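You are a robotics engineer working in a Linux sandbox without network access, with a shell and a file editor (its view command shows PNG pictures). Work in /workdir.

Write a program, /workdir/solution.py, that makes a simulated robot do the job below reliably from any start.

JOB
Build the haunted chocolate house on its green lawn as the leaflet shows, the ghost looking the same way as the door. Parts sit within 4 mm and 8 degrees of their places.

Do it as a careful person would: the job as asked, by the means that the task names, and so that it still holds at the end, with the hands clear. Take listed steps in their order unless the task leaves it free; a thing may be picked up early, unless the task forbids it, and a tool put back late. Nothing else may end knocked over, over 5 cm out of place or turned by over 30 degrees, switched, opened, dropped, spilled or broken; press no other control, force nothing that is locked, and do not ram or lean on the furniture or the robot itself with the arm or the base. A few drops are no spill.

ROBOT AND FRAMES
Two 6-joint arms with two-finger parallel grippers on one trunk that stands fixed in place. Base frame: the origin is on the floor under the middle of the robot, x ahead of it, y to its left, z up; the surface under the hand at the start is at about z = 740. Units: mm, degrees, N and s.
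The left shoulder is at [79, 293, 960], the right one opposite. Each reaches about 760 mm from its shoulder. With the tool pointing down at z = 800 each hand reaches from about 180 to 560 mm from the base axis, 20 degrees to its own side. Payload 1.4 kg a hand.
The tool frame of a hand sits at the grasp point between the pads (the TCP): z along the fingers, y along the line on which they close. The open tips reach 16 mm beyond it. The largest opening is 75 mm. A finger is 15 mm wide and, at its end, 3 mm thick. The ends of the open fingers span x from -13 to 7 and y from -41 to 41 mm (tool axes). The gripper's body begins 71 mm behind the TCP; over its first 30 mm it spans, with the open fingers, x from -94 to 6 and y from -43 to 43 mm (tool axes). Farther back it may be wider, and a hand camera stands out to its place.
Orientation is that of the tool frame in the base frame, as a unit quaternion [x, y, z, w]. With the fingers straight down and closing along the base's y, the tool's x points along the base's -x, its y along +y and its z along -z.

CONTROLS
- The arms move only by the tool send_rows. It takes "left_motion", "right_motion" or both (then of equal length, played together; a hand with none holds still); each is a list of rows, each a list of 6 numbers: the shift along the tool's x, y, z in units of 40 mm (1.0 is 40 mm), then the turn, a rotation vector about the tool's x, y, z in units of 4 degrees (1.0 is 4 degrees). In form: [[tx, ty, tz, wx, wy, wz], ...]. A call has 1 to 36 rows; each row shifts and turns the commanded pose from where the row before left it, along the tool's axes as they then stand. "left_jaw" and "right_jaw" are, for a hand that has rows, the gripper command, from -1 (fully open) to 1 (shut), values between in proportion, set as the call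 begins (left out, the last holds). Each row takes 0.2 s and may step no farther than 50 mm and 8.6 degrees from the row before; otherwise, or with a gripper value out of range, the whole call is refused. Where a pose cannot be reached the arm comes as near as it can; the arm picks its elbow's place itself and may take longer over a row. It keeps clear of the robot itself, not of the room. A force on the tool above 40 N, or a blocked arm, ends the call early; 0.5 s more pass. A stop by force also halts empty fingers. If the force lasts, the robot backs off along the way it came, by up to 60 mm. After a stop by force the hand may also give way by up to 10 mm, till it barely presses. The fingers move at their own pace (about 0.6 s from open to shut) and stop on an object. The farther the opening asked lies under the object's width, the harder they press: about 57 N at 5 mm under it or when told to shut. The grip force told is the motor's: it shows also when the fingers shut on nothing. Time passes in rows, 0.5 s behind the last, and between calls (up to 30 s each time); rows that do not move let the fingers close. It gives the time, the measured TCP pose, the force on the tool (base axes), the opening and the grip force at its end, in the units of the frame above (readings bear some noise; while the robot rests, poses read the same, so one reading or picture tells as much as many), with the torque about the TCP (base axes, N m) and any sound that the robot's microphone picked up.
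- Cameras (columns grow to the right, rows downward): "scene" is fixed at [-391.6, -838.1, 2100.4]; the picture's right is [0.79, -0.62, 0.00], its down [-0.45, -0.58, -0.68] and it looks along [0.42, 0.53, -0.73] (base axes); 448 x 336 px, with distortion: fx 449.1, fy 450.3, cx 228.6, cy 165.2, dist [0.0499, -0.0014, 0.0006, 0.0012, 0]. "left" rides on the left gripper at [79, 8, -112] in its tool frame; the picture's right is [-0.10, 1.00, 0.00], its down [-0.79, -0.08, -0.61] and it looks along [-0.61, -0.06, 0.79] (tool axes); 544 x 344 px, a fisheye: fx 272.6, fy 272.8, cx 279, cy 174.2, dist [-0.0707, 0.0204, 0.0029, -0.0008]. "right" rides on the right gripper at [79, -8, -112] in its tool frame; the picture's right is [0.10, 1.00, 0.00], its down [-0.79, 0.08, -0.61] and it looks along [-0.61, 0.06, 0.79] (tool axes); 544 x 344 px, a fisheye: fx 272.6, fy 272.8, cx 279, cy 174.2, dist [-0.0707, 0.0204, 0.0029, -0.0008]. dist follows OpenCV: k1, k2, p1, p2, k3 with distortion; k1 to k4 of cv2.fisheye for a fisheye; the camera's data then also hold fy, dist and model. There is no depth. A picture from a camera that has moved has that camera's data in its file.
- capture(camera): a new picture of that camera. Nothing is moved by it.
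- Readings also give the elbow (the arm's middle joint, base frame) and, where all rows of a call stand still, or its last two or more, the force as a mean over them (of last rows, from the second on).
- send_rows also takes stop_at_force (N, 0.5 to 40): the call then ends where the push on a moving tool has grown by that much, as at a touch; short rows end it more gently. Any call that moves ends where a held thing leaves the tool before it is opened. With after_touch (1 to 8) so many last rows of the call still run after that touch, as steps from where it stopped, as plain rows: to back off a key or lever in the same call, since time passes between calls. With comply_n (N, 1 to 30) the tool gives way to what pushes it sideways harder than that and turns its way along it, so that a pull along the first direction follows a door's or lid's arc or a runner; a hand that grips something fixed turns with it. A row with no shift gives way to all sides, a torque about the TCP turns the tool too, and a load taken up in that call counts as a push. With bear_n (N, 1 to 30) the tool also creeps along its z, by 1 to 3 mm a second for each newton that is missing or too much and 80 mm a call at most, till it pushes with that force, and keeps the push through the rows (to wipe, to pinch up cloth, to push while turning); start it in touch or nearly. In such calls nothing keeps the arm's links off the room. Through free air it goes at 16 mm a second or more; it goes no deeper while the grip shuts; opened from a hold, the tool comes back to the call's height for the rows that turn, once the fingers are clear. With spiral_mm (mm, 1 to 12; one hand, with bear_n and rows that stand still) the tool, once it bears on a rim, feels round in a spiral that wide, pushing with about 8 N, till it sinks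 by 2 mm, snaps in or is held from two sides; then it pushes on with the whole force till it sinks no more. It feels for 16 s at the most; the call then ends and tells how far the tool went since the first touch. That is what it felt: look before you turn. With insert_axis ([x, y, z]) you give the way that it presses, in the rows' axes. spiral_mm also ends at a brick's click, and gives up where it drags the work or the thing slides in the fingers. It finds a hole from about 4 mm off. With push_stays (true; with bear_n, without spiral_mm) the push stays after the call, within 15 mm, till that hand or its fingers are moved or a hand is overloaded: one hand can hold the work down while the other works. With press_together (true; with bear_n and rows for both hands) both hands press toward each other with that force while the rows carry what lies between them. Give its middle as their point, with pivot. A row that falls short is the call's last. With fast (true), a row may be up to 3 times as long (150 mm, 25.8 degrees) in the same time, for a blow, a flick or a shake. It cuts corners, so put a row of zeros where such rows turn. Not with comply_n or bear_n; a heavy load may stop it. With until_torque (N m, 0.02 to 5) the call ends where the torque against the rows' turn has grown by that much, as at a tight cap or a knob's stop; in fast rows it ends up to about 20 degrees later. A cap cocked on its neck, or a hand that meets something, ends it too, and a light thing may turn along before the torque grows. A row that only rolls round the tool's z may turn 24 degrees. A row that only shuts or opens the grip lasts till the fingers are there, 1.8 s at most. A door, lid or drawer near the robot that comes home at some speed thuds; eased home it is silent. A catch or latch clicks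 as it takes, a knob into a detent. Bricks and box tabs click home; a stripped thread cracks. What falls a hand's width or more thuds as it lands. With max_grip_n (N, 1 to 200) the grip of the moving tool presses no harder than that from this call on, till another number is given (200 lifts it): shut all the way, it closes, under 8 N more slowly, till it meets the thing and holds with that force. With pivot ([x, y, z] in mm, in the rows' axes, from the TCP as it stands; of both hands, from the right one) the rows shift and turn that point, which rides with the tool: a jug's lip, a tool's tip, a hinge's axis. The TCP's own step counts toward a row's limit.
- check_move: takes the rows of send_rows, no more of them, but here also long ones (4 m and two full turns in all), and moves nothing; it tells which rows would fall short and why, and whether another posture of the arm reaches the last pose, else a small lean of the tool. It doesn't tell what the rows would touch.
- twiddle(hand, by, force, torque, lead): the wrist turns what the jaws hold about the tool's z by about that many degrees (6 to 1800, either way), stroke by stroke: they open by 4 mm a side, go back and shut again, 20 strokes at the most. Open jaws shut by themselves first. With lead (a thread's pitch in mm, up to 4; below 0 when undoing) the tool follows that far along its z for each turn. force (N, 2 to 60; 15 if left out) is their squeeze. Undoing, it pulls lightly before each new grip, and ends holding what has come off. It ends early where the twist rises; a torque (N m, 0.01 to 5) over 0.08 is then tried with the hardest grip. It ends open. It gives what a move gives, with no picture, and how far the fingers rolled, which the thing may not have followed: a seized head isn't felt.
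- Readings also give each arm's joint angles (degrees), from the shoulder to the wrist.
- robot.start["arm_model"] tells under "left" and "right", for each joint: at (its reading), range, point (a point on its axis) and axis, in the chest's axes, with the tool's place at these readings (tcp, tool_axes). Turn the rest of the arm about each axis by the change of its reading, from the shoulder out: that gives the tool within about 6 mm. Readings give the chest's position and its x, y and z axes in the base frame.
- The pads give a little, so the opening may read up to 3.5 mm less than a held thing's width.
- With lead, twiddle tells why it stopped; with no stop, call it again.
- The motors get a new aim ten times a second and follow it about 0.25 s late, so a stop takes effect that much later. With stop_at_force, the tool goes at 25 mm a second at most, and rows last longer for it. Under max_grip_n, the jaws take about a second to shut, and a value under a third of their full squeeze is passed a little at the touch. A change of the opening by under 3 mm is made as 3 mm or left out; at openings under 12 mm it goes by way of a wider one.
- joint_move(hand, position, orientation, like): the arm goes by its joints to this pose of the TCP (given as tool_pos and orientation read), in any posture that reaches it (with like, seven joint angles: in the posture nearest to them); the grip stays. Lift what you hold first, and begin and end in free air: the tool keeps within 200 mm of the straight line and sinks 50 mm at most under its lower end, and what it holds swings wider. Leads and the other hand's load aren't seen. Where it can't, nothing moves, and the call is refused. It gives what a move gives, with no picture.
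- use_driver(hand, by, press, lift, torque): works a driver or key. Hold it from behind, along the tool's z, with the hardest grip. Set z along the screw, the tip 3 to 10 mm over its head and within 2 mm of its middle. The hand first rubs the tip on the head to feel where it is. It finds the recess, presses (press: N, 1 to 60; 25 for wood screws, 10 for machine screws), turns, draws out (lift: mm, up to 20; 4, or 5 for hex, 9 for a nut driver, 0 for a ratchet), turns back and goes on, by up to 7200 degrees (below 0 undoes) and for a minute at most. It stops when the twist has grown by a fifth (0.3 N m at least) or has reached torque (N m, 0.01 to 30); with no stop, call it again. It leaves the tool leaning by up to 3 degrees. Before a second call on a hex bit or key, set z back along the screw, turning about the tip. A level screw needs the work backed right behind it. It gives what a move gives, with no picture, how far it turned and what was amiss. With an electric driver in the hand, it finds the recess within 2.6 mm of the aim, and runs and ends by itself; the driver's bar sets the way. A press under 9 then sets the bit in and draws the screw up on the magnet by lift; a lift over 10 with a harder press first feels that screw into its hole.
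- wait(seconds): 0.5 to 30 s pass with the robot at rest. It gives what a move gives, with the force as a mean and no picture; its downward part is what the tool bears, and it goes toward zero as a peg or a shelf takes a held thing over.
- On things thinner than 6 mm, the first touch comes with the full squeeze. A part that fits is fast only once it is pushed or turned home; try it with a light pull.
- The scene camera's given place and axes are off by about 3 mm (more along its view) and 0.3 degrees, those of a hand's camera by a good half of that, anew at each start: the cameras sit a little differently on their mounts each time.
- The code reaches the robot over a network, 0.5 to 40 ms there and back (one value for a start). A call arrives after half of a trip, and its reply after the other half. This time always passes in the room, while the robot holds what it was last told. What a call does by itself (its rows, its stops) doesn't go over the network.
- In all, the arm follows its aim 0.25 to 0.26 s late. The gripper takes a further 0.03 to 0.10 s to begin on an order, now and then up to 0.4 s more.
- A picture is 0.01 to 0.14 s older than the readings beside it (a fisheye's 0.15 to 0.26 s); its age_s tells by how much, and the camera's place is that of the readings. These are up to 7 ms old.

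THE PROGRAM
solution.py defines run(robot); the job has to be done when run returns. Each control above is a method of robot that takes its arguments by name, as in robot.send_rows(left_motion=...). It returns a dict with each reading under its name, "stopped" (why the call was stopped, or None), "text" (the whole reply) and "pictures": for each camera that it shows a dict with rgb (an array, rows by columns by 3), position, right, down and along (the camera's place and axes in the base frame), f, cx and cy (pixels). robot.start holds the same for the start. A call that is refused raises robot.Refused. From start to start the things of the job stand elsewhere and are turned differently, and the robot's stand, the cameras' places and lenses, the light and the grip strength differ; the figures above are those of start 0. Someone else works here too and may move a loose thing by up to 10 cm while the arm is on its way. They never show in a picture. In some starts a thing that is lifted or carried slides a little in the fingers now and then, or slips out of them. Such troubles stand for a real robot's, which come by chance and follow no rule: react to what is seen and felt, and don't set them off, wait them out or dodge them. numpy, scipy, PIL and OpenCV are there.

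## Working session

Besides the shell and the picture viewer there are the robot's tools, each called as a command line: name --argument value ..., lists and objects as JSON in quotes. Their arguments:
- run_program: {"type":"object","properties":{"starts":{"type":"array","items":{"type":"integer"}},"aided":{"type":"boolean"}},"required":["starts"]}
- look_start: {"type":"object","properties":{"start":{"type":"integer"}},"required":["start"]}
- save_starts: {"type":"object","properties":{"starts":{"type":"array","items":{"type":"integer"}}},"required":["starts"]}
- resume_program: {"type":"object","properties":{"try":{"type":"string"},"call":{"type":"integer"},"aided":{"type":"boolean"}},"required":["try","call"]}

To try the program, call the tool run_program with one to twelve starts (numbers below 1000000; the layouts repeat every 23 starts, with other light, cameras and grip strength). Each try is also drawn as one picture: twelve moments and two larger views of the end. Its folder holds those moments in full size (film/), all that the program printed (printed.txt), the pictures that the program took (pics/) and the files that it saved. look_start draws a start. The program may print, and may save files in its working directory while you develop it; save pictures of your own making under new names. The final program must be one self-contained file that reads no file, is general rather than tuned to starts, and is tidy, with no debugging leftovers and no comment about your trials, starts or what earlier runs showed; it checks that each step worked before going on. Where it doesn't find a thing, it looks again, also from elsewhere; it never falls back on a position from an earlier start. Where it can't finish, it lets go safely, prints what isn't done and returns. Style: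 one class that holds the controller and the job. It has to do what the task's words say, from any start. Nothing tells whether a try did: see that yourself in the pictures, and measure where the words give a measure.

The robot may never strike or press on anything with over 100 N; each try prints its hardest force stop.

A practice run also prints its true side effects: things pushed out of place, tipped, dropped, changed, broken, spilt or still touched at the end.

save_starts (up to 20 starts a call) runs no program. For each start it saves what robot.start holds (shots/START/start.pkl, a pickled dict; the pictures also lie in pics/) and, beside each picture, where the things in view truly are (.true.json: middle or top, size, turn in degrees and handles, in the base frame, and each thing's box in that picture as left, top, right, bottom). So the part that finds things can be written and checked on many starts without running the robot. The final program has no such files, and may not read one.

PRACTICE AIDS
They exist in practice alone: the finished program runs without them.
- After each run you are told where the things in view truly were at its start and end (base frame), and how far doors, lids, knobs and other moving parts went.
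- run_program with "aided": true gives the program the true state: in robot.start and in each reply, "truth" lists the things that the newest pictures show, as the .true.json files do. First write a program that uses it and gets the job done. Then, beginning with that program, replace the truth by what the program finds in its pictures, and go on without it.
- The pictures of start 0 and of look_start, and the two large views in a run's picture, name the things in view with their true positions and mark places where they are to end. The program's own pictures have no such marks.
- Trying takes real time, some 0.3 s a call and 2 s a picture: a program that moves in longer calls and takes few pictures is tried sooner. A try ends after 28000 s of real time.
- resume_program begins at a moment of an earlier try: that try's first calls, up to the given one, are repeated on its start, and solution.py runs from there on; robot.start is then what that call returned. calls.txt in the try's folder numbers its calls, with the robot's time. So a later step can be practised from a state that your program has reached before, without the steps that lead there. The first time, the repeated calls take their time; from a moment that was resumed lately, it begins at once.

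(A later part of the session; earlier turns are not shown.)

```bash
cd /workdir; sed -n 341,700p src/p2.py
```

```text
        for number, thing in enumerate(self.things):
            if self.known(thing):
                reach, piece = first_hits(thing.shape, between(camera, self.place(thing)), rays)
                nearer = reach < depth
                depth[nearer], colour[nearer], owner[nearer] = reach[nearer], thing.shape.colours[piece[nearer]], number
        return depth, colour, owner

    @staticmethod
    def framed(view, pixels):
        inside = ((pixels > 5) & (pixels < np.array(view.rgb.shape[1::-1]) - 6)).all(-1)
        return inside & (length(pixels - (view.lens['cx'], view.lens['cy'])) < 268)

    def outline(self, view, things, spacing=4.0):
        """The points where the picture should show a border between two colours on these things."""
        camera, parts = self.place(view.arm.camera), []
        for thing in things:
            pose = between(camera, self.place(thing))
            points, pixels, normals, piece, crease = contour(thing.shape, pose, view.lens, spacing)
            wall = ((pixels - to_pixels(view.lens, apply(pose, points - [0, 0, 10]))) * normals).sum(1)
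            inner = np.where((thing.kind == 'tower') & at_tower_windows(points), COLOUR['wood'], thing.shape.colours[piece])
            parts.append((np.full(len(points), thing.number), points, pixels, normals, crease, wall, inner,
                          length(apply(pose, points))))
        owner, points, pixels, normals, crease, wall, inner, depth = map(np.concatenate, zip(*parts))
        framed = self.framed(view, pixels) & (inner != COLOUR['wood'])
        framed &= (owner != self.lawn.number) | (points[:, 2] > 1)  # the side of the lawn's plate mirrors the table
        framed &= (inner != COLOUR['hole']) | (wall < 0.3) | (wall > 2.5)  # a sliver of a hole's wall blurs its rim
        line = Record(owner=owner, crease=crease, points=points, pixels=pixels, normals=normals, inner=inner, depth=depth)
        line = self.select(line, framed)
        probes = line.pixels + np.array([-2.0, 0.7, 2.5])[:, None, None] * line.normals
        depth, colour, owner = (values.reshape(3, -1) for values in self.cast(view, to_rays(view.lens, probes.reshape(-1, 2))))
        line.outer = np.where(colour[2] == COLOUR['wood'], -1, colour[2])
        own = (owner[0] == line.owner) & (colour[0] == line.inner)
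        free = ((colour[1:] != line.inner) & ((depth[1:] > line.depth - 3) | (owner[1:] == line.owner))).all(0)
        free = np.where(line.crease, (owner[2] == line.owner) & (np.abs(depth[1] - line.depth) < 3), free)
        alike = (line.inner == COLOUR['grey']) & (line.outer == COLOUR['hole'])
        return self.select(line, own & free & ~alike & (colour[1] == colour[2]) & (colour[2] != COLOUR['black']))

    @staticmethod
    def select(line, chosen):
        return Record(**{name: values[chosen] for name, values in vars(line).items()})

    def members(self, view, line):
        """For each thing on an outline: the thing, its points' places in the outline, its pose and its error rates."""
        for number in np.unique(line.owner):
            thing = self.things[number]
            yield (thing, line.owner == number, *self.relative(view.arm.camera, thing))

    def align(self, view, line):
        """Searches the likely errors, the most telling first, for those that lay an outline on its colours.

        Returns them with the match (up to 1).
        """
        line = self.select(line, np.unique(np.linspace(0, len(line.owner) - 1, 120).astype(int)))
        rates = np.zeros((len(line.owner), 2, len(self.covariance)))
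        for _, own, pose, errors in self.members(view, line):
            rates[own] = pixel_rates(view.lens, pose, line.points[own]) @ errors
        across = (rates * line.normals[..., None]).sum(1)
        sizes, shapes = np.linalg.eigh(across @ self.covariance @ across.T)
        sizes, shapes = np.sqrt(np.maximum(sizes[:-7:-1], 1e-9)), shapes[:, :-7:-1]
        modes = self.covariance @ across.T @ shapes / sizes
        moves, sizes = rates @ modes, sizes / np.sqrt(len(shapes))
        hollow = line.inner == COLOUR['hole']
        colour, normals = np.where(hollow, line.outer, line.inner), np.where(hollow[:, None], -line.normals, line.normals)
        height, width = view.rgb.shape[:2]

        def match(amounts, apart):
            pixels = line.pixels + np.einsum('pak,nk->npa', moves, amounts)
            total = 0
            for offset in (-apart, -apart / 2, apart / 2, apart):
                column, row = np.moveaxis(np.rint(pixels + offset * normals).astype(int), -1, 0)
                total = total - np.sign(offset) * view.odds[colour, row.clip(0, height - 1), column.clip(0, width - 1)]
            return total.mean(1) / 2 - 0.006 * (amounts ** 2).sum(1)

        amounts = np.zeros(len(sizes))
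        rough = float(np.clip(1.5 * sizes[2], 3, 10))
        for pair, apart, span in (([0, 1], rough, 3.3), ([2, 3], rough, 3.0), ([0, 1], 4, 1.0), ([4, 5], 3, 3.0),
                                  ([2, 3], 3, 1.0), ([0, 1], 3, 0.3)):
            counts = np.minimum(span * sizes[pair] / (apart / 3), 22).astype(int)
            trials = np.tile(amounts, ((2 * counts + 1).prod(), 1))
            trials[:, pair] += list(itertools.product(*(np.linspace(-span, span, 2 * n + 1) * (n > 0) for n in counts)))
            amounts = trials[match(trials, apart).argmax()]
        return modes @ amounts, match(amounts[None], 3)[0]

    def fit(self, view, things, by_colour=True):
        """Updates everything with the edges of these things. Returns the share of their outline that was met."""
        for thing in things:
            thing.support, thing.shown = 0.0, 0
        line = self.outline(view, things)
        if len(line.owner) < 10:
            return 0.0
        size = len(self.covariance)
        errors = self.align(view, line)[0] if by_colour else np.zeros(size)
        self.correct(errors)
        for reach in (6, 3, 2):
            line = self.outline(view, things)
            if len(line.owner) < 10:
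                return 0.0
            misses, quality = find_edges(view, line.pixels, line.normals, line.inner, line.outer, reach)
            members = []
            for thing, own, pose, rates in self.members(view, line):
                across = (pixel_rates(view.lens, pose, line.points[own]) * line.normals[own, :, None]).sum(1)
                nearer = across[:, :3] @ (np.linalg.inv(pose)[:3, 3] - thing.shape.middle) * (thing.kind not in TRAYS)
                members.append((thing, own, across, rates, np.c_[across, np.ones(len(across)), nearer] * OUTLINE_ERROR))
            left, change = misses.copy(), np.zeros(size)
            for tolerance in (reach / 2, reach / 3, reach / 5):
                weights = np.where(quality > 0.08, quality, 0) / (1 + (left / tolerance) ** 2) ** 2 / 0.35 ** 2
                information, pull = np.zeros((size, size)), np.zeros(size)
                for _, own, across, rates, biases in members:
                    weighted, common = across.T * weights[own], biases.T * weights[own]
                    weighted -= weighted @ biases @ np.linalg.solve(np.eye(len(common)) + common @ biases, common)
                    information += rates.T @ weighted @ across @ rates
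                    pull += rates.T @ weighted @ misses[own]
                after = np.linalg.solve(np.eye(size) + self.covariance @ information, self.covariance)
                change = after @ (pull + information @ errors) - errors
                for _, own, across, rates, _ in members:
                    left[own] = misses[own] - across @ rates @ change
            self.correct(change)
            errors = errors + change
        self.covariance = (after + after.T) / 2
        met = (quality > 0.12) & (np.abs(left) < 1.0)
        for thing, own, *_ in members:
            thing.support, thing.shown = met[own].mean(), own.sum()
        view.fits = getattr(view, 'fits', []) + [(line, misses, quality, left)]
        return met.mean()

    def try_fit(self, view, thing, enough):
        """Fits a thing and all that it carries; keeps the result only if enough of the outline is met."""
        memory = self.remember()
        support = self.fit(view, self.family(thing))
        if support < enough:
            self.restore(memory)
        return support

    def calibrate(self, view):
        """Finds how the camera sits on its hand from the open fingertips in its picture."""
        without_tips = Record(**dict(vars(view), screens=[(dark(gripper_bodies(OPEN, 2.0)[:-2]), view.screens[0][1])]))
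        self.reset(self.tips, view.arm.tool, np.eye(4), spread(0.7, 0.2, 0.7, 0.3, 0.3, 0.3))
        self.try_fit(without_tips, self.tips, 0.5)
        self.reset(self.tips, None, None, 0.0)

    def read_face(self, view, ghost):
        """Adds up, for every way that the ghost may look, how dark the places of its eyes and mouth are."""
        pose = between(self.place(view.arm.camera), self.place(ghost))
        spots = apply(turn(Z, FACINGS), FACE)
        outward = unit(spots * [1, 1, 0]) @ pose[:3, :3].T
        seen = apply(pose, spots)
        depth, _, owner = self.cast(view, unit(seen).reshape(-1, 3))
        facing = -(unit(seen) * outward).sum(-1)
        weight = np.clip(4 * facing - 0.6, 0, 1) * (owner == ghost.number).reshape(facing.shape)
        bright = cv2.GaussianBlur(shades(view.rgb)[..., 0], (0, 0), max(0.5, 350 / length(pose[:3, 3])))
        above, centre, below = (sample(bright, to_pixels(view.lens, apply(pose, spots + [0, 0, z]))) for z in (5.5, 0, -5.5))
        weight *= self.framed(view, to_pixels(view.lens, seen))
        ghost.face += (weight * (np.clip(np.minimum(above, below) - centre, 0, 0.8) - 0.04)).sum(1)

    def clues(self, view):
        """For every third pixel of a view: the odds of each colour, and the depth and colour of what is known there."""
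        self.follow(view.arm, view.joints)
        pixels = np.stack(np.meshgrid(np.arange(1, view.rgb.shape[1], 3), np.arange(1, view.rgb.shape[0], 3)), -1)
        depth, colour, _ = (values.reshape(pixels.shape[:2])
                            for values in self.cast(view, to_rays(view.lens, pixels.reshape(-1, 2))))
        camera = np.linalg.inv(self.place(view.arm.camera)).astype(np.float32)
        odds = np.array([cv2.blur(odds, (3, 3)) for odds in view.odds])
        odds[COLOUR['green']] = cv2.dilate(odds[[COLOUR['green'], COLOUR['moss']]].sum(0), np.ones((5, 5)))
        return Record(camera=camera, lens=view.lens, depth=depth, colour=colour, framed=self.framed(view, pixels),
                      odds=odds[:, 1::3, 1::3])

    def stands_shown(self, thing, views):
        """Upright poses on the table at which a thing's colours show in these views, the best first, and their spacing."""
        thing.pose = np.eye(4)
        members = [(member.shape, self.place(member)) for member in self.family(thing)]
        thing.pose = None
        inner = np.vstack([apply(pose, (corners + corners.mean(0)) / 2) for shape, pose in members
                           for corners, colour in shape.pieces[:shape.bodies] if colour != 'wood'])
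        inner = inner[np.linspace(0, len(inner) - 1, 16).astype(int)]
        outer = np.vstack([apply(pose, shape.corners) for shape, pose in members])
        outer = outer[(outer @ AROUND.T).argmax(0)]
        outer = outer * [1, 1, 0] + [0, 0, inner[:, 2].mean()] + AROUND * (8 + 0.2 * (outer * AROUND).sum(1))[:, None]
        colours = sorted({colour for shape, _ in members for colour in shape.colours} - {COLOUR['wood']})
        clues = [self.clues(view) for view in views]
        for clue in clues:
            bare = clue.framed & (clue.colour < 0)
            clue.image = np.dstack([clue.odds[colours].sum(0) * bare, bare])
        stride = np.ptp(outer[:, :2], axis=0).min() * (0.22 if thing.kind in ROUND else 0.12)
        grid, found, best = table_grid(LEAFLET_AREA if thing is self.leaflet else WORK_AREA, stride), [], []
        for yaw in self.yaws(thing, 30):
            points = (grid[:, None] + apply(turn(Z, yaw), np.vstack([inner, outer]))).astype(np.float32)
            total = sum(sample(clue.image, (to_pixels(clue.lens, apply(clue.camera, points)) - 1) / 3) for clue in clues)
            within, without = total[:, :len(inner)].sum(1), total[:, len(inner):].sum(1)
            score = within[:, 0] / (within[:, 1] + 0.3 * len(inner)) - without[:, 0] / (without[:, 1] + 1)
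            found += [(score[k], shift(*grid[k]) @ turn(Z, yaw)) for k in np.argsort(-score)[:40]]
        for score, stand in sorted(found, key=lambda entry: -entry[0]):
            if score > 0.08 and all(length((stand - other)[:3, 3]) > 3 * stride for other in best):
                best.append(stand)
        return best[:4], stride

    def yaws(self, thing, step):
        if thing is self.leaflet:
            return np.arange(-120, -59, step)
        return np.arange(0, 1 if thing.kind in ROUND else 180 if thing.kind == 'roof' else 360, step)

    def suppose(self, thing, stand, stride):
        """Stands a thing on the table in the mind, about a stride from where it may be."""
        self.reset(thing, None, stand, spread(stride, stride, 0.3, 0.1, 0.1, 0 if thing.kind in ROUND else 7))

    def facing(self, thing, views):
        """The views that should show a thing, the best first."""
        sizes = []
        for view in views:
            self.follow(view.arm, view.joints)
            sizes.append(len(self.outline(view, self.family(thing)).owner))
        return [views[k] for k in np.argsort(sizes)[::-1] if sizes[k] >= 12]

    def confirm(self, thing, views):
        """Fits a thing in each of these views. Returns the share of its outline that was met."""
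        met = shown = 0
        for view in views:
            self.follow(view.arm, view.joints)
            support = self.try_fit(view, thing, 0.55)
            count = sum(member.shown for member in self.family(thing))
            met, shown = met + support * count, shown + count
        return met / (shown + 8)

    def settle_on(self, thing, memory):
        """Ends a search with what it has found. Returns whether the thing is known."""
        self.restore(memory)
        self.take_readings(self.reply)
        thing.face, thing.missed = np.zeros(len(FACINGS)), False
        return thing.pose is not None

    def seek(self, thing, views):
        """Finds a thing that stands on the table in these views. It stays unknown unless its outline is met well."""
        thing.parent = None
        stands, stride = self.stands_shown(thing, views)
        blank = self.remember()
        best = 0.5, blank
        for stand in stands:
            self.suppose(thing, stand, stride)
            ranked, matches = self.facing(thing, views), []
            for yaw in self.yaws(thing, 15) if ranked else ():
                self.follow(ranked[0].arm, ranked[0].joints)
                self.suppose(thing, shift(*stand[:3, 3]) @ turn(Z, yaw), stride)
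                line = self.outline(ranked[0], self.family(thing), spacing=7.0)
                if len(line.owner) >= 6:
                    errors, match = self.align(ranked[0], line)
                    matches.append((match, thing.pose @ as_pose(errors[thing.span] * [1, 1, 0, 0, 0, 1])))
            for _, pose in sorted(matches, key=lambda entry: -entry[0])[:3]:
                self.suppose(thing, pose, stride)
                best = max(best, (self.confirm(thing, ranked[:5]), self.remember()), key=lambda entry: entry[0])
                self.restore(blank)
            self.restore(blank)
            if best[0] > 0.7:
                break
        return self.settle_on(thing, best[1])

    @staticmethod
    def colour_match(thing, clues, poses):
        """How much of what is not yet explained in some views a part would explain at these poses; about 1 at best."""
        (points, normals, colours), scores = surface(thing.kind), 0
        for clue in clues:
            local = clue.camera @ poses.astype(np.float32)
            seen = apply(local, points)
            depth = length(seen)
            area = -np.einsum('npk,npk->np', normals @ local[:, :3, :3].swapaxes(1, 2), seen) / depth ** 3
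            column, row = np.moveaxis((to_pixels(clue.lens, seen) / 3).astype(int), -1, 0)
            row, column = row.clip(0, len(clue.depth) - 1), column.clip(0, len(clue.depth[0]) - 1)
            odds = clue.odds[colours, row, column]
            gains = odds * (clue.colour[row, column] != colours) - 0.4 * (1 - odds)
            scores += (gains * area.clip(0) * clue.framed[row, column] * (depth < clue.depth[row, column] + 4)).mean(1)
        return scores * 4e5 / len(clues)

    def lies_shown(self, thing, clues):
        """Poses of any kind at which a part's colours show best, with their scores; by random search."""
        middle, radius, random = thing.shape.middle, thing.shape.radius, np.random.default_rng(thing.attempts)

        def rated(middles, attitudes):
            """The poses, none of them sunk into the table, and their scores."""
            poses = np.tile(np.eye(4), (len(middles), 1, 1))
            poses[:, :3, :3], poses[:, :3, 3] = attitudes, middles - attitudes @ middle
            height = apply(poses, thing.shape.corners)[..., 2].min(1) - TABLE
            poses[:, 2, 3] -= height.clip(max=0)
            return poses, self.colour_match(thing, clues, poses) * (1 - height.clip(0) / 400)

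        grid = table_grid(((self.edge, WORK_AREA[0][1]), WORK_AREA[1]), 8)[:, None] + np.outer([8, 25, 50, 90], [0, 0, 1])
        glow, found = 0, []
        for clue in clues:
            news = sum(clue.odds[colour] * (clue.colour != colour) for colour in set(surface(thing.kind)[2])) * clue.framed
            news = cv2.blur(news, (int(radius / 5),) * 2)
            glow += np.sqrt(sample(news, to_pixels(clue.lens, apply(clue.camera, grid)) / 3).clip(0))
        for _ in range(3):
            spot = grid.reshape(-1, 3)[glow.argmax()]
            glow[length((grid - spot)[..., :2]) < 1.5 * radius] = 0
            rests = turn(Z, random.uniform(0, 360, 2000)) @ turn(X, random.choice([0, 90, 90, -90], 2000))
            attitudes = np.vstack([rests, MEETINGS[:2000]])[:, :3, :3]
            poses, scores = rated(spot + random.normal(size=(len(attitudes), 3)) * (3 + radius / 6), attitudes)
            found += zip(scores, poses)
        seeds = np.array([pose for _, pose in distinct(thing, found, 0.6 * radius, 30)])
        for stride in np.geomspace(0.2, 0.015, 20):
            steps = random.normal(size=(len(seeds), 50, 6)) * stride * (np.arange(50) > 0)[:, None]
            turns = Rotation.from_rotvec(1.3 * steps[..., 3:].reshape(-1, 3)).as_matrix()
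            poses, scores = rated((apply(seeds, middle[None]) + 0.7 * radius * steps[..., :3]).reshape(-1, 3),
                                  turns @ seeds[:, :3, :3].repeat(50, 0))
            chosen = scores.reshape(-1, 50).argmax(1) + 50 * np.arange(len(seeds))
            seeds = poses[chosen]
        return distinct(thing, zip(scores[chosen], seeds), 0.4 * radius, 8)

    def seek_fallen(self, thing, views):
        """Finds a part in these views, however it lies. It stays unknown unless two views show its outline well."""
        clues, about = {id(view): self.clues(view) for view in views}, adjoint(shift(*thing.shape.middle))
        guesses, blank = self.lies_shown(thing, clues.values()), self.remember()
        best, doubt = (0.0, blank), about @ spread(3, 3, 3, 8, 8, 8 * (thing.kind not in ROUND)) @ about.T
        for _, pose in guesses:
            self.reset(thing, None, pose, doubt)
            ranked, supports, merit = self.facing(thing, views), [], 1.0
            for view in ranked if len(ranked) >= 2 and self.confirm(thing, ranked) > 0.4 else ():
                supports.append(self.confirm(thing, [view]))
                clues[id(view)].camera = np.linalg.inv(self.place(view.arm.camera)).astype(np.float32)
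                merit += self.colour_match(thing, [clues[id(view)]], thing.pose[None])[0] / max(guesses[0][0], 0.1)
                merit += (supports[-1] - 0.4) * thing.shown / thing.shape.radius
            if sum(support > 0.5 for support in supports) >= 2:
                self.loosen(thing, doubt / 9)
                best = max(best, (merit, self.remember()), key=lambda entry: entry[0])
            self.restore(blank)
        return self.settle_on(thing, best[1])

    def find_edge(self, views):
        """Finds where the table begins: before that the pictures show something else, or nothing."""
        xs = np.arange(WORK_AREA[0][0], 400, 3.0)
        grid = np.stack(np.meshgrid(xs, np.arange(-400, 501, 10.0), TABLE), -1)[:, :, 0]
        votes = np.full(grid.shape[:2], -0.02)
        for view in views:
            self.follow(view.arm, view.joints)
            rays = unit(apply(np.linalg.inv(self.place(view.arm.camera)), grid))
            pixels = to_pixels(view.lens, rays)
            bare = self.framed(view, pixels) & (self.cast(view, rays.reshape(-1, 3))[1] < 0).reshape(votes.shape)
            votes += bare * (sample(view.odds[COLOUR['table']], pixels) - 0.3)
        self.take_readings(self.reply)
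        feet = [apply(thing.pose, thing.shape.corners)[:, 0].min() for thing in self.things
                if thing.parent is None and thing.pose is not None]
        self.edge = min(xs[np.cumsum(votes.sum(0)).argmin()] + 3, *feet)
```

```bash
cd /workdir; sed -n 1,250p src/p3.py
```

```text
    def look(self, arm, trusting=False):
        """Takes a picture at rest and follows every thing that it should show.

        A trusting look refines what another has just made sure of.
        """
        if not self.resting:
            self.take_readings(self.robot.wait(seconds=0.5))
            self.resting = True
        view = self.make_view(arm, self.robot.capture(camera=arm.hand)['pictures'][arm.hand])
        for thing in self.things:
            if thing is not self.leaflet and self.known(thing) and (thing.parent is None or self.in_hand(thing)):
                self.try_fit(view, thing, 0.45) if trusting else self.track(view, thing)
        return view

    def holder(self):
        return next((arm for arm in self.arms.values() if arm.held), None)

    def upright(self, thing):
        return self.place(thing)[2, 2] > 0.98

    def in_hand(self, thing):
        return any(thing is arm.held for arm in self.arms.values())

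    def track(self, view, thing):
        """Fits a thing where it was, by colours or by edges alone, or where it has slid if that is clearly better."""
        before, family, support, enough = self.remember(), self.family(thing), None, 0.0
        for by_colour, slid in ((True, False), (False, False), (True, True)):
            self.restore(before)
            if slid:
                enough = max(0.6, support + 0.12)
                self.loosen(thing, self.slack(thing))
                self.loosen(view.arm.tool, spread(*JOLT) * (thing is self.lawn and bool(self.holder())))
            share = self.fit(view, family, by_colour)
            if share >= enough:
                support, enough, best = share, share + 0.05, self.remember()
                seen = [(member.support, member.shown) for member in family]
            if support >= 0.85 or not any(shown for _, shown in seen):
                break
        self.restore(best if support >= 0.45 else before)
        for member, values in zip(family, seen):
            member.support, member.shown = values
        if thing is self.lawn and thing.shown > 60:
            thing.missed = thing.support < 0.45
        elif support >= 0.45 or thing is not self.lawn and sum(member.shown for member in family) > 25:
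            thing.missed = support < 0.45
        for member in family:
            if member.kind == 'ghost' and member.support >= 0.45 and support >= 0.45:
                self.read_face(view, member)

    def slack(self, thing):
        """How a thing may have slid or leaned: on the table, between the fingers or in its place."""
        if thing.parent is None:
            axes = np.kron(np.eye(2), thing.pose[:3, :3].T)
            return axes @ spread(6, 6, 0, 0, 0, 0 if thing.kind in ROUND and self.upright(thing) else 4) @ axes.T
        if self.in_hand(thing):
            axes, pinched = adjoint(np.linalg.inv(thing.pose)), self.holder().grasp.pinch
            return axes @ spread(1.5, 0.3, 1.5, 0.3 + 2 * pinched, 4, 0.3 + 2 * pinched) @ axes.T + spread(0, 0, 4, 0, 0, 0)
        return spread(2, 5, 2, 2, 3, 2) if thing.kind == 'roof' else spread(1, 1, 3, 3, 3, 0.3)

    # ------------------------------------------------------------ planning

    def joints_for(self, arm, tools):
        """The joint readings at which the tool truly has these poses."""
        nominal = np.linalg.inv(arm.base.pose) @ tools @ np.linalg.inv(arm.flange.pose @ arm.tool.pose)
        return arm_joints(arm.hand, nominal) - arm.offsets

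    def tool_at(self, arm, joints):
        return arm.base.pose @ arm_frames(arm.hand, joints + arm.offsets)[-1] @ arm.flange.pose @ arm.tool.pose

    def obstacles(self, *without):
        """All that stands about, as models with their poses."""
        left_out = {member.number for thing in (*without, *(arm.held for arm in self.arms.values())) if thing
                    for member in self.family(thing)}
        found = [(LEAFLET_SPACE if thing is self.leaflet else thing.shape, self.place(thing))
                 for thing in self.things if self.known(thing) and thing.number not in left_out]
        if self.leaflet.pose is None:
            found.append((UNSEEN_LEAFLET, np.eye(4)))
        if self.lawn.pose is None or self.block.pose is None:
            found.append((UNSEEN_SPACE, shift(z=50 * (self.lawn.pose is None and len(self.family(self.lawn)) > 3))))
        return found + [(ROBOT_TRUNK, np.eye(4)), (BACK_CORNERS, shift(self.edge))]

    def table_room(self, thing, poses, shares=(1,)):
        """The room about a thing's foot at these poses on the table, to what else stands there and to its edge."""
        (near, far), (right, left) = WORK_AREA
        grid = np.stack(np.meshgrid(np.arange(near, far, 4.0), np.arange(right, left, 4.0), TABLE + np.array([3, 16])), -1)
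        room = distances(self.obstacles(thing) + [(DROP, shift(self.edge - 9))], grid).min(-1)
        points = apply(poses, np.vstack([rim(thing.shape) * share for share in shares]))
        return sample(np.pad(room, 1, constant_values=-FAR), (points[..., :2] - (near, right)) / 4 + 1).min(-1)

    def bulk(self, thing, pose):
        """A thing at a pose as obstacles to the fingers; they may reach into a tray's holes."""
        return [(member.shape, pose @ between(self.place(thing), self.place(member)))
                for member in self.family(thing) if member.kind not in TRAYS]

    @staticmethod
    def load(arm):
        """Points on what a hand holds, in the tool frame."""
        return apply(arm.held.pose, SKINS[arm.held.kind]) if arm.held else NO_LOAD

    def clearance(self, arm, joints, gap, obstacles, load=NO_LOAD):
        """The room left about the arm and its load in each of these postures."""
        frames = arm.base.pose @ np.array(arm_frames(arm.hand, joints + arm.offsets))
        elbow, bend, wrist = frames[2:5, :, :3, 3]
        links = np.stack([(elbow + bend) / 2, (elbow + 3 * bend) / 4, bend, wrist, wrist + 40 * frames[4, :, :3, 0]], 1)
        room = np.minimum(distances(obstacles, links), links[..., 2] - TABLE).min(1) - 42
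        return np.minimum(room, hand_room(self.tool_at(arm, joints), gap, obstacles, load))

    def way_out(self, arm, tool, gap, obstacles, load=NO_LOAD, upright=False):
        """The best straight way from a pose into free air, as its cost and its shift; None if there is none."""
        up, back = np.array([0, 0, 1.0]), -tool[:3, 2]
        aside = np.vstack([0.2 * AROUND[::3], 0.6 * AROUND])
        headings = unit(np.vstack([up, back, up + back, up + aside] if not upright else [up]))
        poses = np.tile(tool, (len(headings), len(WAY_STEPS), 1, 1))
        poses[..., :3, 3] += headings[:, None] * WAY_STEPS[:, None]
        joints = self.joints_for(arm, poses)
        reached = np.minimum.accumulate(joint_room(joints), axis=1) > 1
        if not reached.any():
            return None
        clear = np.full(reached.shape, -FAR)
        clear[reached] = self.clearance(arm, joints[reached], gap, obstacles, load)
        ways = []
        for heading, room, postures in zip(headings, clear, joints):
            safe = np.minimum.accumulate(room) > min(room[0], 3) - 0.4
            for k in np.flatnonzero(safe & (room >= FREE_AIR) & (WAY_STEPS >= 35)):
                cost = (6 / (room[1:k + 1].clip(0, 12) + 1)).sum() / 5 + 1 - heading[2] + abs(WAY_STEPS[k] - 65) / 150
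                ways.append((cost, heading * WAY_STEPS[k], postures[k]))
        for cost, way, posture in sorted(ways, key=lambda way: way[0])[:25]:
            if self.in_free_air(arm, posture, gap, obstacles, load):
                return cost, way
        return None

    def in_free_air(self, arm, posture, gap, obstacles, load):
        """Whether the shoulder can lift the hand clear of everything from here."""
        lifted = posture - np.outer([0, 2, 4, 7, 10, 14, 19], [0, 1, 0, 0, 0, 0])
        return self.clearance(arm, lifted, gap, obstacles, load).min() >= FREE_AIR - 2

    def opening(self, arm, thing, pose, grasp):
        """The opening that leaves the fingers most room about a thing at this pose, and that room."""
        joints, others = self.joints_for(arm, pose @ grasp.pose)[None], self.obstacles(thing)
        own = self.bulk(thing, pose)
        gaps = np.unique(np.minimum(grasp.width + np.minimum([24, 16, 10, 6], grasp.spare), OPEN))
        rooms = [min(self.clearance(arm, joints, gap, others)[0] - 1.5, self.clearance(arm, joints, gap, own)[0] + 0.5,
                     (gap - grasp.width) / 2) + gap / 100 for gap in gaps]
        if self.clearance(arm, joints, grasp.width, others)[0] < 2.5:
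            return gaps[-1], 0.0
        return gaps[np.argmax(rooms)], max(rooms)

    def dip_room(self, arm, thing, pose, grasp):
        """For either end of a part's foot, the room left to the hand and its joints while that end dips into the hole."""
        ends, lean = foot_ends(thing.kind, grasp.pose)
        dips = np.array([shift(z=z) @ pose @ ends @ shift(x) @ turn(Y, lean) for x, z in ((-2, 13), (2, 6))])
        tools = (dips @ np.linalg.inv(ends) @ grasp.pose).reshape(4, 4, 4)
        joints, others = self.joints_for(arm, tools), self.obstacles(thing)
        room = np.minimum(hand_room(tools, grasp.width, [entry for entry in others if entry[0] is not self.lawn.shape]),
                          self.clearance(arm, np.nan_to_num(joints), grasp.width, others) + 5)
        return np.minimum(room, 2 * joint_room(joints) + 3).reshape(2, 2).min(0)

    def berth(self, arm, thing, pose, grasp, placing):
        """How a hand comes to a thing at this pose and leaves, empty and loaded; None if it can't."""
        tool = pose @ grasp.pose
        joint_margin = joint_room(self.joints_for(arm, tool))
        if not joint_margin > 2:
            return None
        gap, room = self.opening(arm, thing, pose, grasp)
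        if room < 1.5:
            return None
        inserting = placing and thing.kind in FOOT and pose[2, 3] > TABLE + 3
        dipping = self.dip_room(arm, thing, pose, grasp).max() if inserting else FAR
        if dipping < 2.5:
            return None
        others, dragged = self.obstacles(thing), thing.kind in TRAYS
        empty = self.way_out(arm, tool, gap, others + self.bulk(thing, pose), upright=dragged)
        loaded = empty if dragged else empty and self.way_out(arm, shift(z=RISE) @ tool, grasp.width, others,
                                                              apply(np.linalg.inv(grasp.pose), SKINS[thing.kind]))
        if not loaded:
            return None
        sight = np.linspace((tool @ arm.mount)[:3, 3], tool[:3, 3] - [0, 0, 0 if dragged else 15], 40)[:-4]
        hidden = distances(others, sight).min() < 0
        eaves = hand_room(tool, gap, [entry for entry in others if entry[0] is MODELS['roof']], floor=False)
        crowding = 20 / np.clip(min(eaves, dipping), 2, 14)
        return Record(gap=gap, empty=empty[1], loaded=loaded[1],
                      cost=3 / room + 8 / joint_margin + empty[0] + loaded[0] + 2 * hidden + crowding)

    def plan(self, thing, path, goals, margin=3.0):
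        """The best hand and grasp to take a thing along a path and on to one of the goals; None if there is none."""
        grasps, poses, options = thing.grasps, self.grasp_poses(thing), []
        for arm in self.arms.values():
            tools = np.array([*path, *goals])[:, None] @ poses
            rooms = np.minimum(*(joint_room(self.joints_for(arm, shift(z=z) @ tools)) for z in (0, 2 * RISE)))
            first, last = rooms[:len(path)].min(0), rooms[len(path):]
            for goal, k in zip(*np.nonzero(np.minimum(first, last) > margin)):
                cost = grasps[k].cost + grasps[k].failures + 0.3 * arm.parked
                options.append((cost + 8 / first[k] + 8 / last[goal, k], cost, arm.hand, k, goal))
        berths, plans, tried = {}, [], set()
        for _, cost, hand, k, goal in sorted(options):
            arm, ends = self.arms[hand], []
            if len(plans) >= 14 or len(berths) > 400 or plans and len(berths) > 160:
                break
            if (hand, k) in tried:
                continue
            for end, placing in ((goals[goal], True), (path[0], False)):
                key = hand, placing, np.round(end @ poses[k], 1).tobytes()
                if key not in berths:
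                    berths[key] = self.berth(arm, thing, end, grasps[k], placing)
                if not berths[key]:
                    break
                ends.append(berths[key])
            else:
                tried.add((hand, k))
                postures = self.joints_for(arm, path @ poses[k])
                if self.clearance(arm, postures, grasps[k].width, self.obstacles(thing))[1:].min(initial=FAR) > 6:
                    cost += ends[0].cost + ends[1].cost
                    plans.append(Record(arm=arm, thing=thing, grasp=grasps[k], gap=ends[1].gap, way=ends[1].empty, cost=cost))
        return min(plans, key=lambda plan: plan.cost, default=None)

    def pinches(self, thing):
        """The pinches that suit a part as it lies, each drawn back till the fingertips clear what is under it."""
        pose, pinches = self.place(thing), []
        trays = [(tray.shape, tray.pose) for tray in (self.lawn, self.block) if tray.pose is not None]
        level = np.degrees(np.arctan2(-pose[2, 0], pose[2, 1]))
        rolls = turn(Z, level + np.arange(0, 180, 30) if thing.kind in ROUND else [0])
        for (point, line, width), roll in itertools.product(PINCHES[thing.kind], rolls):
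            frame = roll @ shift(*point)
            frame[:3, :3] = frame[:3, :3] @ Rotation.align_vectors([line], [(0, 1, 0)])[0].as_matrix()
            tools = pose @ frame @ (turn(Y, np.arange(0, 360, 10))[:, None] @ turn(Z, [0, 180])).reshape(-1, 4, 4)
            tools, edges = tools[tools[:, 2, 2] < -0.5], width > 10 and thing.kind not in ROUND
            backs = (3.3 - hand_room(tools, width + 6, trays)).clip(0) / -tools[:, 2, 2] if len(tools) else ()
            for tool, back in zip(tools, backs):
                tool = tool @ shift(z=-back)
                if back < (21 if edges else 10) and hand_room(tool, width + 3, self.bulk(thing, pose), floor=False) > 0:
                    cost = (8 if edges else 4) * (1 + tool[2, 2]) + length((point - thing.shape.middle)) / 40
                    pinches.append(Record(point=point, pose=between(pose, tool), width=width, spare=24, cost=cost,
                                          failures=0, pinch=True, sink=4.0 * (back > 11)))
        return pinches

    def meeting(self, giver, thing, hold):
        """The best plan for the other hand to take over a part that is held so; None if there is none."""
        taker, aloft, obstacles = self.arms[OTHER[giver.hand]], shift(z=2 * TABLE), self.obstacles(thing)

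        def hand(grasp):
            parts = grown([(LINKS[6], aloft @ grasp.pose), (GRIPPER_BODY, aloft @ grasp.pose)], ARMS_APART - 3)
            return parts + [(gripper(round(grasp.width)), aloft @ grasp.pose)]

        givings = self.joints_for(giver, MEETINGS[:, None] @ WITHDRAWAL[[0, -1]])
        giver_rooms = joint_room(givings).min(1)
        tools, givings, giver_rooms = (values[giver_rooms > 6] for values in (MEETINGS, givings, giver_rooms))
        beneath = distances(obstacles, tools[:, :3, 3] * [1, 1, 0] + [0, 0, TABLE + 10]).clip(0)
        efforts = (tools[:, 2, 3] - TABLE) / 100 - beneath / 40 + length(givings[:, 0] - READY) / 200
        costs = np.array([grasp.cost + grasp.failures for grasp in thing.grasps])
```

```bash
cd /workdir; sed -n 251,500p src/p3.py
```

```text
        if thing.kind not in ROUND:
            costs += np.min([(self.grasp_costs(thing, goal) + 10 / (rooms - 4).clip(0.1)).clip(max=12)
                             for goal in self.place(thing.base) @ self.seats(thing)
                             for rooms in [joint_room(self.joints_for(taker, goal @ self.grasp_poses(thing)))]], 0)
        load, plans = apply(np.linalg.inv(hold.pose), SKINS[thing.kind]), []
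        for index in np.argsort(costs)[:250]:
            grasp = thing.grasps[index]
            gap, ways = min(grasp.width + min(16, grasp.spare), OPEN), aloft @ grasp.pose @ WITHDRAWAL
            apart = hand_room(ways, gap, hand(hold)).min()
            if apart < 3 or hand_room(ways, gap, self.bulk(thing, aloft)).min() < 1:
                continue
            apart = min(apart, 12, hand_room(aloft @ hold.pose @ WITHDRAWAL, hold.width + 12, hand(grasp)).min())
            takings = self.joints_for(taker, tools[:, None] @ between(hold.pose, grasp.pose) @ WITHDRAWAL[[0, -1]])
            rooms = np.minimum(giver_rooms, joint_room(takings).min(1))
            totals = costs[index] + 12 / max(apart, 1) + efforts + 30 / rooms.clip(0.1)
            for k in np.argsort(totals)[:8] if apart >= 3 else ():
                links = [grown(self.body(arm, joints[k, 0])[:3], ARMS_APART) for arm, joints in ((giver, givings), (taker, takings))]
                if rooms[k] > 6 and min(self.clearance(giver, givings[k], OPEN, obstacles + links[1], load).min(),
                                        self.clearance(taker, takings[k], OPEN, obstacles + links[0]).min()) > 22:
                    plans.append(Record(arm=taker, thing=thing, grasp=grasp, gap=gap, posture=givings[k, 0], cost=totals[k]))
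                    break
            if len(plans) >= 10:
                break
        return min(plans, key=lambda plan: plan.cost, default=None)

    def rescue(self, thing):
        """The best plan to pinch a fallen part: for the other hand to take over, or else to set it down more upright."""
        pose, options, plans = self.place(thing), [], []
        chance = np.random.default_rng(thing.attempts)
        for arm, pinch in itertools.product(self.arms.values(), self.pinches(thing)):
            room = joint_room(self.joints_for(arm, np.array([shift(z=z) for z in (0, 2 * RISE)]) @ pose @ pinch.pose)).min()
            if room > 3:
                options.append((pinch.cost + 8 / room + 0.5 * chance.random(), arm, pinch))
        for cost, arm, pinch in sorted(options, key=lambda option: option[0])[:120]:
            start = sum(plan.arm is arm and plan.met for plan in plans) < 3 and self.berth(arm, thing, pose, pinch, False)
            if start:
                meeting = len(plans) < 40 and self.meeting(arm, thing, pinch)
                cost += start.cost + (meeting.cost if meeting else 25 + 10 * pinch.pose[2, 2])
                plans.append(Record(arm=arm, thing=thing, grasp=pinch, gap=start.gap, way=start.empty, cost=cost, met=bool(meeting)))
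        return min(plans, key=lambda plan: plan.cost, default=None)

    @staticmethod
    def grasp_poses(thing):
        return np.array([grasp.pose for grasp in thing.grasps])

    def strain(self, thing, poses, costs=0.0, obstacles=()):
        """A rough cost of holding a thing at these poses, by pose, arm and grasp; grasps that come to the same are one."""
        grasps = self.grasp_poses(thing)
        useful = np.isfinite(costs + np.zeros(len(grasps)))
        strain = np.full((len(poses), 2, len(grasps)), HOPELESS)
        tools = np.array(poses)[:, None] @ grasps[useful]
        free = (distances(obstacles, apply(tools, HAND_BACK[:, :3])) - HAND_BACK[:, 3]).min(-1) > 12 if obstacles else 1
        for k, arm in enumerate(self.arms.values()):
            strain[:, k, useful] = 10 / (free * joint_room(self.joints_for(arm, tools)) - 4).clip(10 / HOPELESS)
        headings = 1 if thing.kind in ('door gable', 'ghost') else len(GRASPS[thing.kind][0][1])
        return (strain + costs).reshape(len(poses), -1, headings, len(LEANS)).min(2).reshape(len(poses), -1)

    def grasp_costs(self, thing, pose):
        """What each grasp costs, with the room that it leaves to the hand among the parts on the lawn."""
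        built = self.bulk(self.lawn, self.lawn.pose) + [(self.lawn.shape, self.lawn.pose)]
        rooms = [hand_room(pose @ grasp.pose, grasp.width + 8, built) if grasp.cost < 5 else 0 for grasp in thing.grasps]
        return np.array([grasp.cost + 8 / (min(room, 12) - 2) if room > 3 else np.inf
                         for grasp, room in zip(thing.grasps, rooms)])

    def effort(self, lawns, blocks):
        """How hard the steps left would be for each pose of the lawn, and each of the block while the gables are taken."""
        memory, total = self.remember(), np.zeros((len(lawns), len(blocks)))
        for thing in self.parts_left():
            seat = self.seats(thing)[0]
            goal, racked = self.place(thing.base) @ seat, thing.parent is self.block
            placing = self.strain(thing, lawns @ between(self.lawn.pose, goal), self.grasp_costs(thing, goal),
                                  self.obstacles(thing, self.lawn) if thing.kind == 'tombstone' else ())
            if self.known(thing):
                taking = self.strain(thing, blocks @ thing.pose if racked and 'gable' in thing.kind else [self.place(thing)])
                placing = placing[:, None] + taking.clip(max=HOPELESS if racked else HANDING_ON)
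                total += placing.min(-1).clip(max=HOPELESS)
            thing.parent, thing.pose = thing.base, seat
        self.restore(memory)
        return total

    def drag_path(self, tray, cost_at):
        """The poses along which to drag a tray to where the given cost and the way cost least; one pose if it stays."""
        poses = turn(Z, MOVES[..., 2]) @ shift(*-tray.pose[:3, 3]) @ tray.pose
        poses[..., :3, 3] = tray.pose[:3, 3] + MOVES * [1, 1, 0]
        here = tuple(np.argwhere(~MOVES.any(-1))[0])
        room = self.table_room(tray, poses.reshape(-1, 4, 4)).reshape(poses.shape[:3])
        free = room > min(9, room[here] - 1)
        free[free] = self.strain(tray, poses[free], [np.inf if grasp.cost > 1.2 else 0 for grasp in tray.grasps]).min(1) < 8
        free[here] = True
        regions, _ = ndimage.label(free, np.ones((3, 3, 3)))
        ends = (regions == regions[here]) & ~(MOVES % (40, 40, 20) if tray is self.lawn else 0 * MOVES).any(-1)
        costs, crowding = np.full(room.shape, np.inf), 1 / room.clip(3, 30) - 1 / 30
        costs[ends] = cost_at(poses[ends]) + 20 * crowding[ends]
        costs[here] -= DRAG_COST
        ahead = costs
        for _ in range(40):
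            onward = ndimage.grey_erosion(ahead, structure=-MOVE_COST, mode='constant', cval=np.inf) + 3 * crowding
            ahead = np.where(free, np.minimum(costs, onward), np.inf)
        path, ahead = [here], np.pad(ahead, 1, constant_values=np.inf)
        while costs[path[-1]] > ahead[tuple(np.add(path[-1], 1))]:
            onward = ahead[tuple(slice(k, k + 3) for k in path[-1])] + np.where(MOVE_COST > 0, MOVE_COST, np.inf)
            path.append(tuple(np.add(path[-1], np.unravel_index(onward.argmin(), onward.shape)) - 1))
        return poses[tuple(np.transpose(path))]

    def other_arm(self, arm):
        """The other arm, with what it holds, as obstacles."""
        other = self.arms[OTHER[arm.hand]]
        held = [(other.held.shape, self.place(other.held))] if other.held else []
        return grown(self.body(other, other.joints) + held, ARMS_APART)

    def route(self, arm, start, goal, more=()):
        """Postures from one in free air to another, over an arch as high as the things between them need.

        Returns the room that it has to spare with them.
        """
        obstacles, load = [*self.obstacles(), *self.other_arm(arm), *more], self.load(arm)
        best, lift = (-np.inf, None), np.eye(6)[1]
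        for first, second, steepness in ARCHES:
            corners = [start, *[start - first * lift] * steepness, *[goal - second * lift] * steepness, goal]
            path = BPoly(np.array(corners)[:, None], [0, 1])(np.linspace(0, 1, 41))
            if joint_room(path[1:-1]).min() >= min(0, *joint_room(path[[0, -1]])):
                room = self.clearance(arm, path, arm.gap, obstacles, load)
                spots = self.tool_at(arm, path)[:, :3, 3]
                needed = np.minimum(*(min(room[end], FREE_AIR) - 3 + 0.12 * length(spots - spots[end]) for end in (0, -1)))
                best = max(best, ((room - needed.clip(max=25)).min(), path), key=lambda entry: entry[0])
                if best[0] >= 0:
                    break
        return best

    # ------------------------------------------------------------ moving

    def play(self, arm, postures, gap=None, pressing=False, **options):
        """Sends one row for each posture, and takes the readings. Returns how far the tool trails, in its own axes."""
        poses = [arm.command, *arm_frames(arm.hand, np.array(postures))[-1]]
        rows = [(as_step(between(*pair)) / ROW).tolist() for pair in zip(poses, poses[1:])]
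        if not np.isfinite(rows).all():
            raise RuntimeError('a pose is out of reach')
        self.resting = arm.parked = False
        if gap is not None:
            options[arm.hand + '_jaw'] = float(np.clip(1 - 2 * gap / OPEN, -1, 1))
        for first in range(0, len(rows), 36):
            self.take_readings(self.robot.send_rows(**{arm.hand + '_motion': rows[first:first + 36]}, **options))
            arm.command, tool = poses[min(first + 36, len(rows))], self.read_tool(arm.hand)
            stopped = self.reply['stopped'] or 'out of reach' in self.reply['text']
            if stopped:
                arm.command = tool
            self.check_hold(arm)
            if stopped:
                raise RuntimeError('the arm was stopped')
            lag = as_step(between(arm.command, tool))
            if length(lag[:3]) > (50 if pressing else 16):
                raise RuntimeError('the arm is held back')
        if not pressing:
            arm.command = arm.command @ as_pose(0.3 * lag.clip(-JOLT, JOLT))
        return lag

    def posture(self, arm):
        return arm_joints(arm.hand, arm.command)

    @staticmethod
    def paced(arm, path, speed=1.0):
        """Postures a row apart along a path, gentle at both ends. At speed 1 a row is 40 mm or 8 degrees."""
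        if not np.isfinite(path).all():
            raise RuntimeError('a pose is out of reach')
        poses = arm_frames(arm.hand, path)[-1]
        steps = np.array([as_step(between(*pair)) for pair in zip(poses, poses[1:])])
        sizes = length(steps[:, :3]) / 40, length(steps[:, 3:]) / 8, np.abs(np.diff(path, axis=0)).max(1) / 9
        run = np.r_[0, np.cumsum(np.max(sizes, 0) + 1e-6)]
        for count in itertools.count(1):
            pace = np.minimum(np.minimum(np.arange(count), np.arange(count)[::-1]) + 1, 3) / 3
            if pace.sum() * speed >= run[-1]:
                return list(np.transpose([np.interp(np.cumsum(pace) / pace.sum() * run[-1], run, column)
                                          for column in path.T]))

    def straight(self, arm, start, end, speed):
        """Postures a row apart on the straight line between two poses of the tool."""
        step = as_step(between(start, end))
        poses = np.array([start @ as_pose(share * step) for share in np.linspace(0, 1, 12)])
        return self.paced(arm, self.joints_for(arm, poses), speed)

    def slide(self, arm, tool, speed=0.5, **options):
        postures = self.straight(arm, self.tool_at(arm, self.posture(arm)), tool, speed)
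        return self.play(arm, postures + postures[-1:], **options)

    def lead(self, arm, aim, tolerance, spot=np.eye(4)):
        """Leads a spot on the held thing, or else the tool, by sight to where aim() wants it."""
        frame = arm.held or arm.tool
        for _ in range(5):
            goal = aim()
            miss = between(goal, self.place(frame) @ spot)[:3, 3]
            if (np.abs(miss) < tolerance).all():
                return
            if length(miss) < 6:
                arm.command = self.read_tool(arm.hand)
            self.slide(arm, goal @ between(self.place(frame) @ spot, self.place(arm.tool)), 0.4)
            self.look_holding(arm) if arm.held else self.look(arm)

    def relax(self, arm):
        """Takes the command back to where the tool is, so that it presses on nothing."""
        lag = self.play(arm, self.paced(arm, np.array([self.posture(arm), arm.joints]), 0.4), pressing=True)
        if length(lag[:3]) > 10:
            arm.command = self.read_tool(arm.hand)

    def leave(self, arm):
        """Takes the hand, with what it holds, into free air."""
        load, start = self.load(arm), self.posture(arm)
        obstacles, tool = self.obstacles(), self.tool_at(arm, start)
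        if self.in_free_air(arm, start, arm.gap, obstacles, load):
            return
        raised = shift(z=RISE * (self.clearance(arm, start[None], arm.gap, obstacles, load)[0] < 1)) @ tool
        way = self.way_out(arm, raised, arm.gap, obstacles, load)
        end = shift(*(way[1] if way else unit([0, 0, 1] - tool[:3, 2]) * 30)) @ raised
        if way or joint_room(self.joints_for(arm, np.array([raised, end]))).min() > 0:
            postures = self.straight(arm, tool, raised, 0.25) + self.straight(arm, raised, end, 0.5)
        else:
            postures = self.paced(arm, np.array([start, start - [0, 6, 0, 0, 0, 0]]), 0.4)
        if self.watcher and self.clearance(arm, np.array(postures), arm.gap, self.other_arm(arm), load).min() < 8:
            self.park(self.watcher)
        self.play(arm, postures)

    def travel(self, arm, joints, gap=None, alone=True):
        """Brings an arm to a posture in free air, as a rule with the other arm out of its way."""
        self.watcher = None
        if alone:
            self.park(self.arms[OTHER[arm.hand]])
        self.leave(arm)
        best = -9, None
        for stops in ((), (READY,), (PARKED,)):
            postures = [self.posture(arm), *stops, joints]
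            spares, paths = zip(*(self.route(arm, *ends) for ends in zip(postures, postures[1:])))
            best = max(best, (min(spares) - 3 * len(stops), paths), key=lambda entry: entry[0])
            if best[0] >= -3:
                break
        if best[1] is None:
            raise RuntimeError('there is no clear way')
        postures = [posture for path in best[1] for posture in self.paced(arm, path)]
        self.play(arm, postures + postures[-1:], gap)

    def park(self, arm):
        if not arm.parked:
            self.travel(arm, PARKED, alone=False)
            arm.parked = True
```

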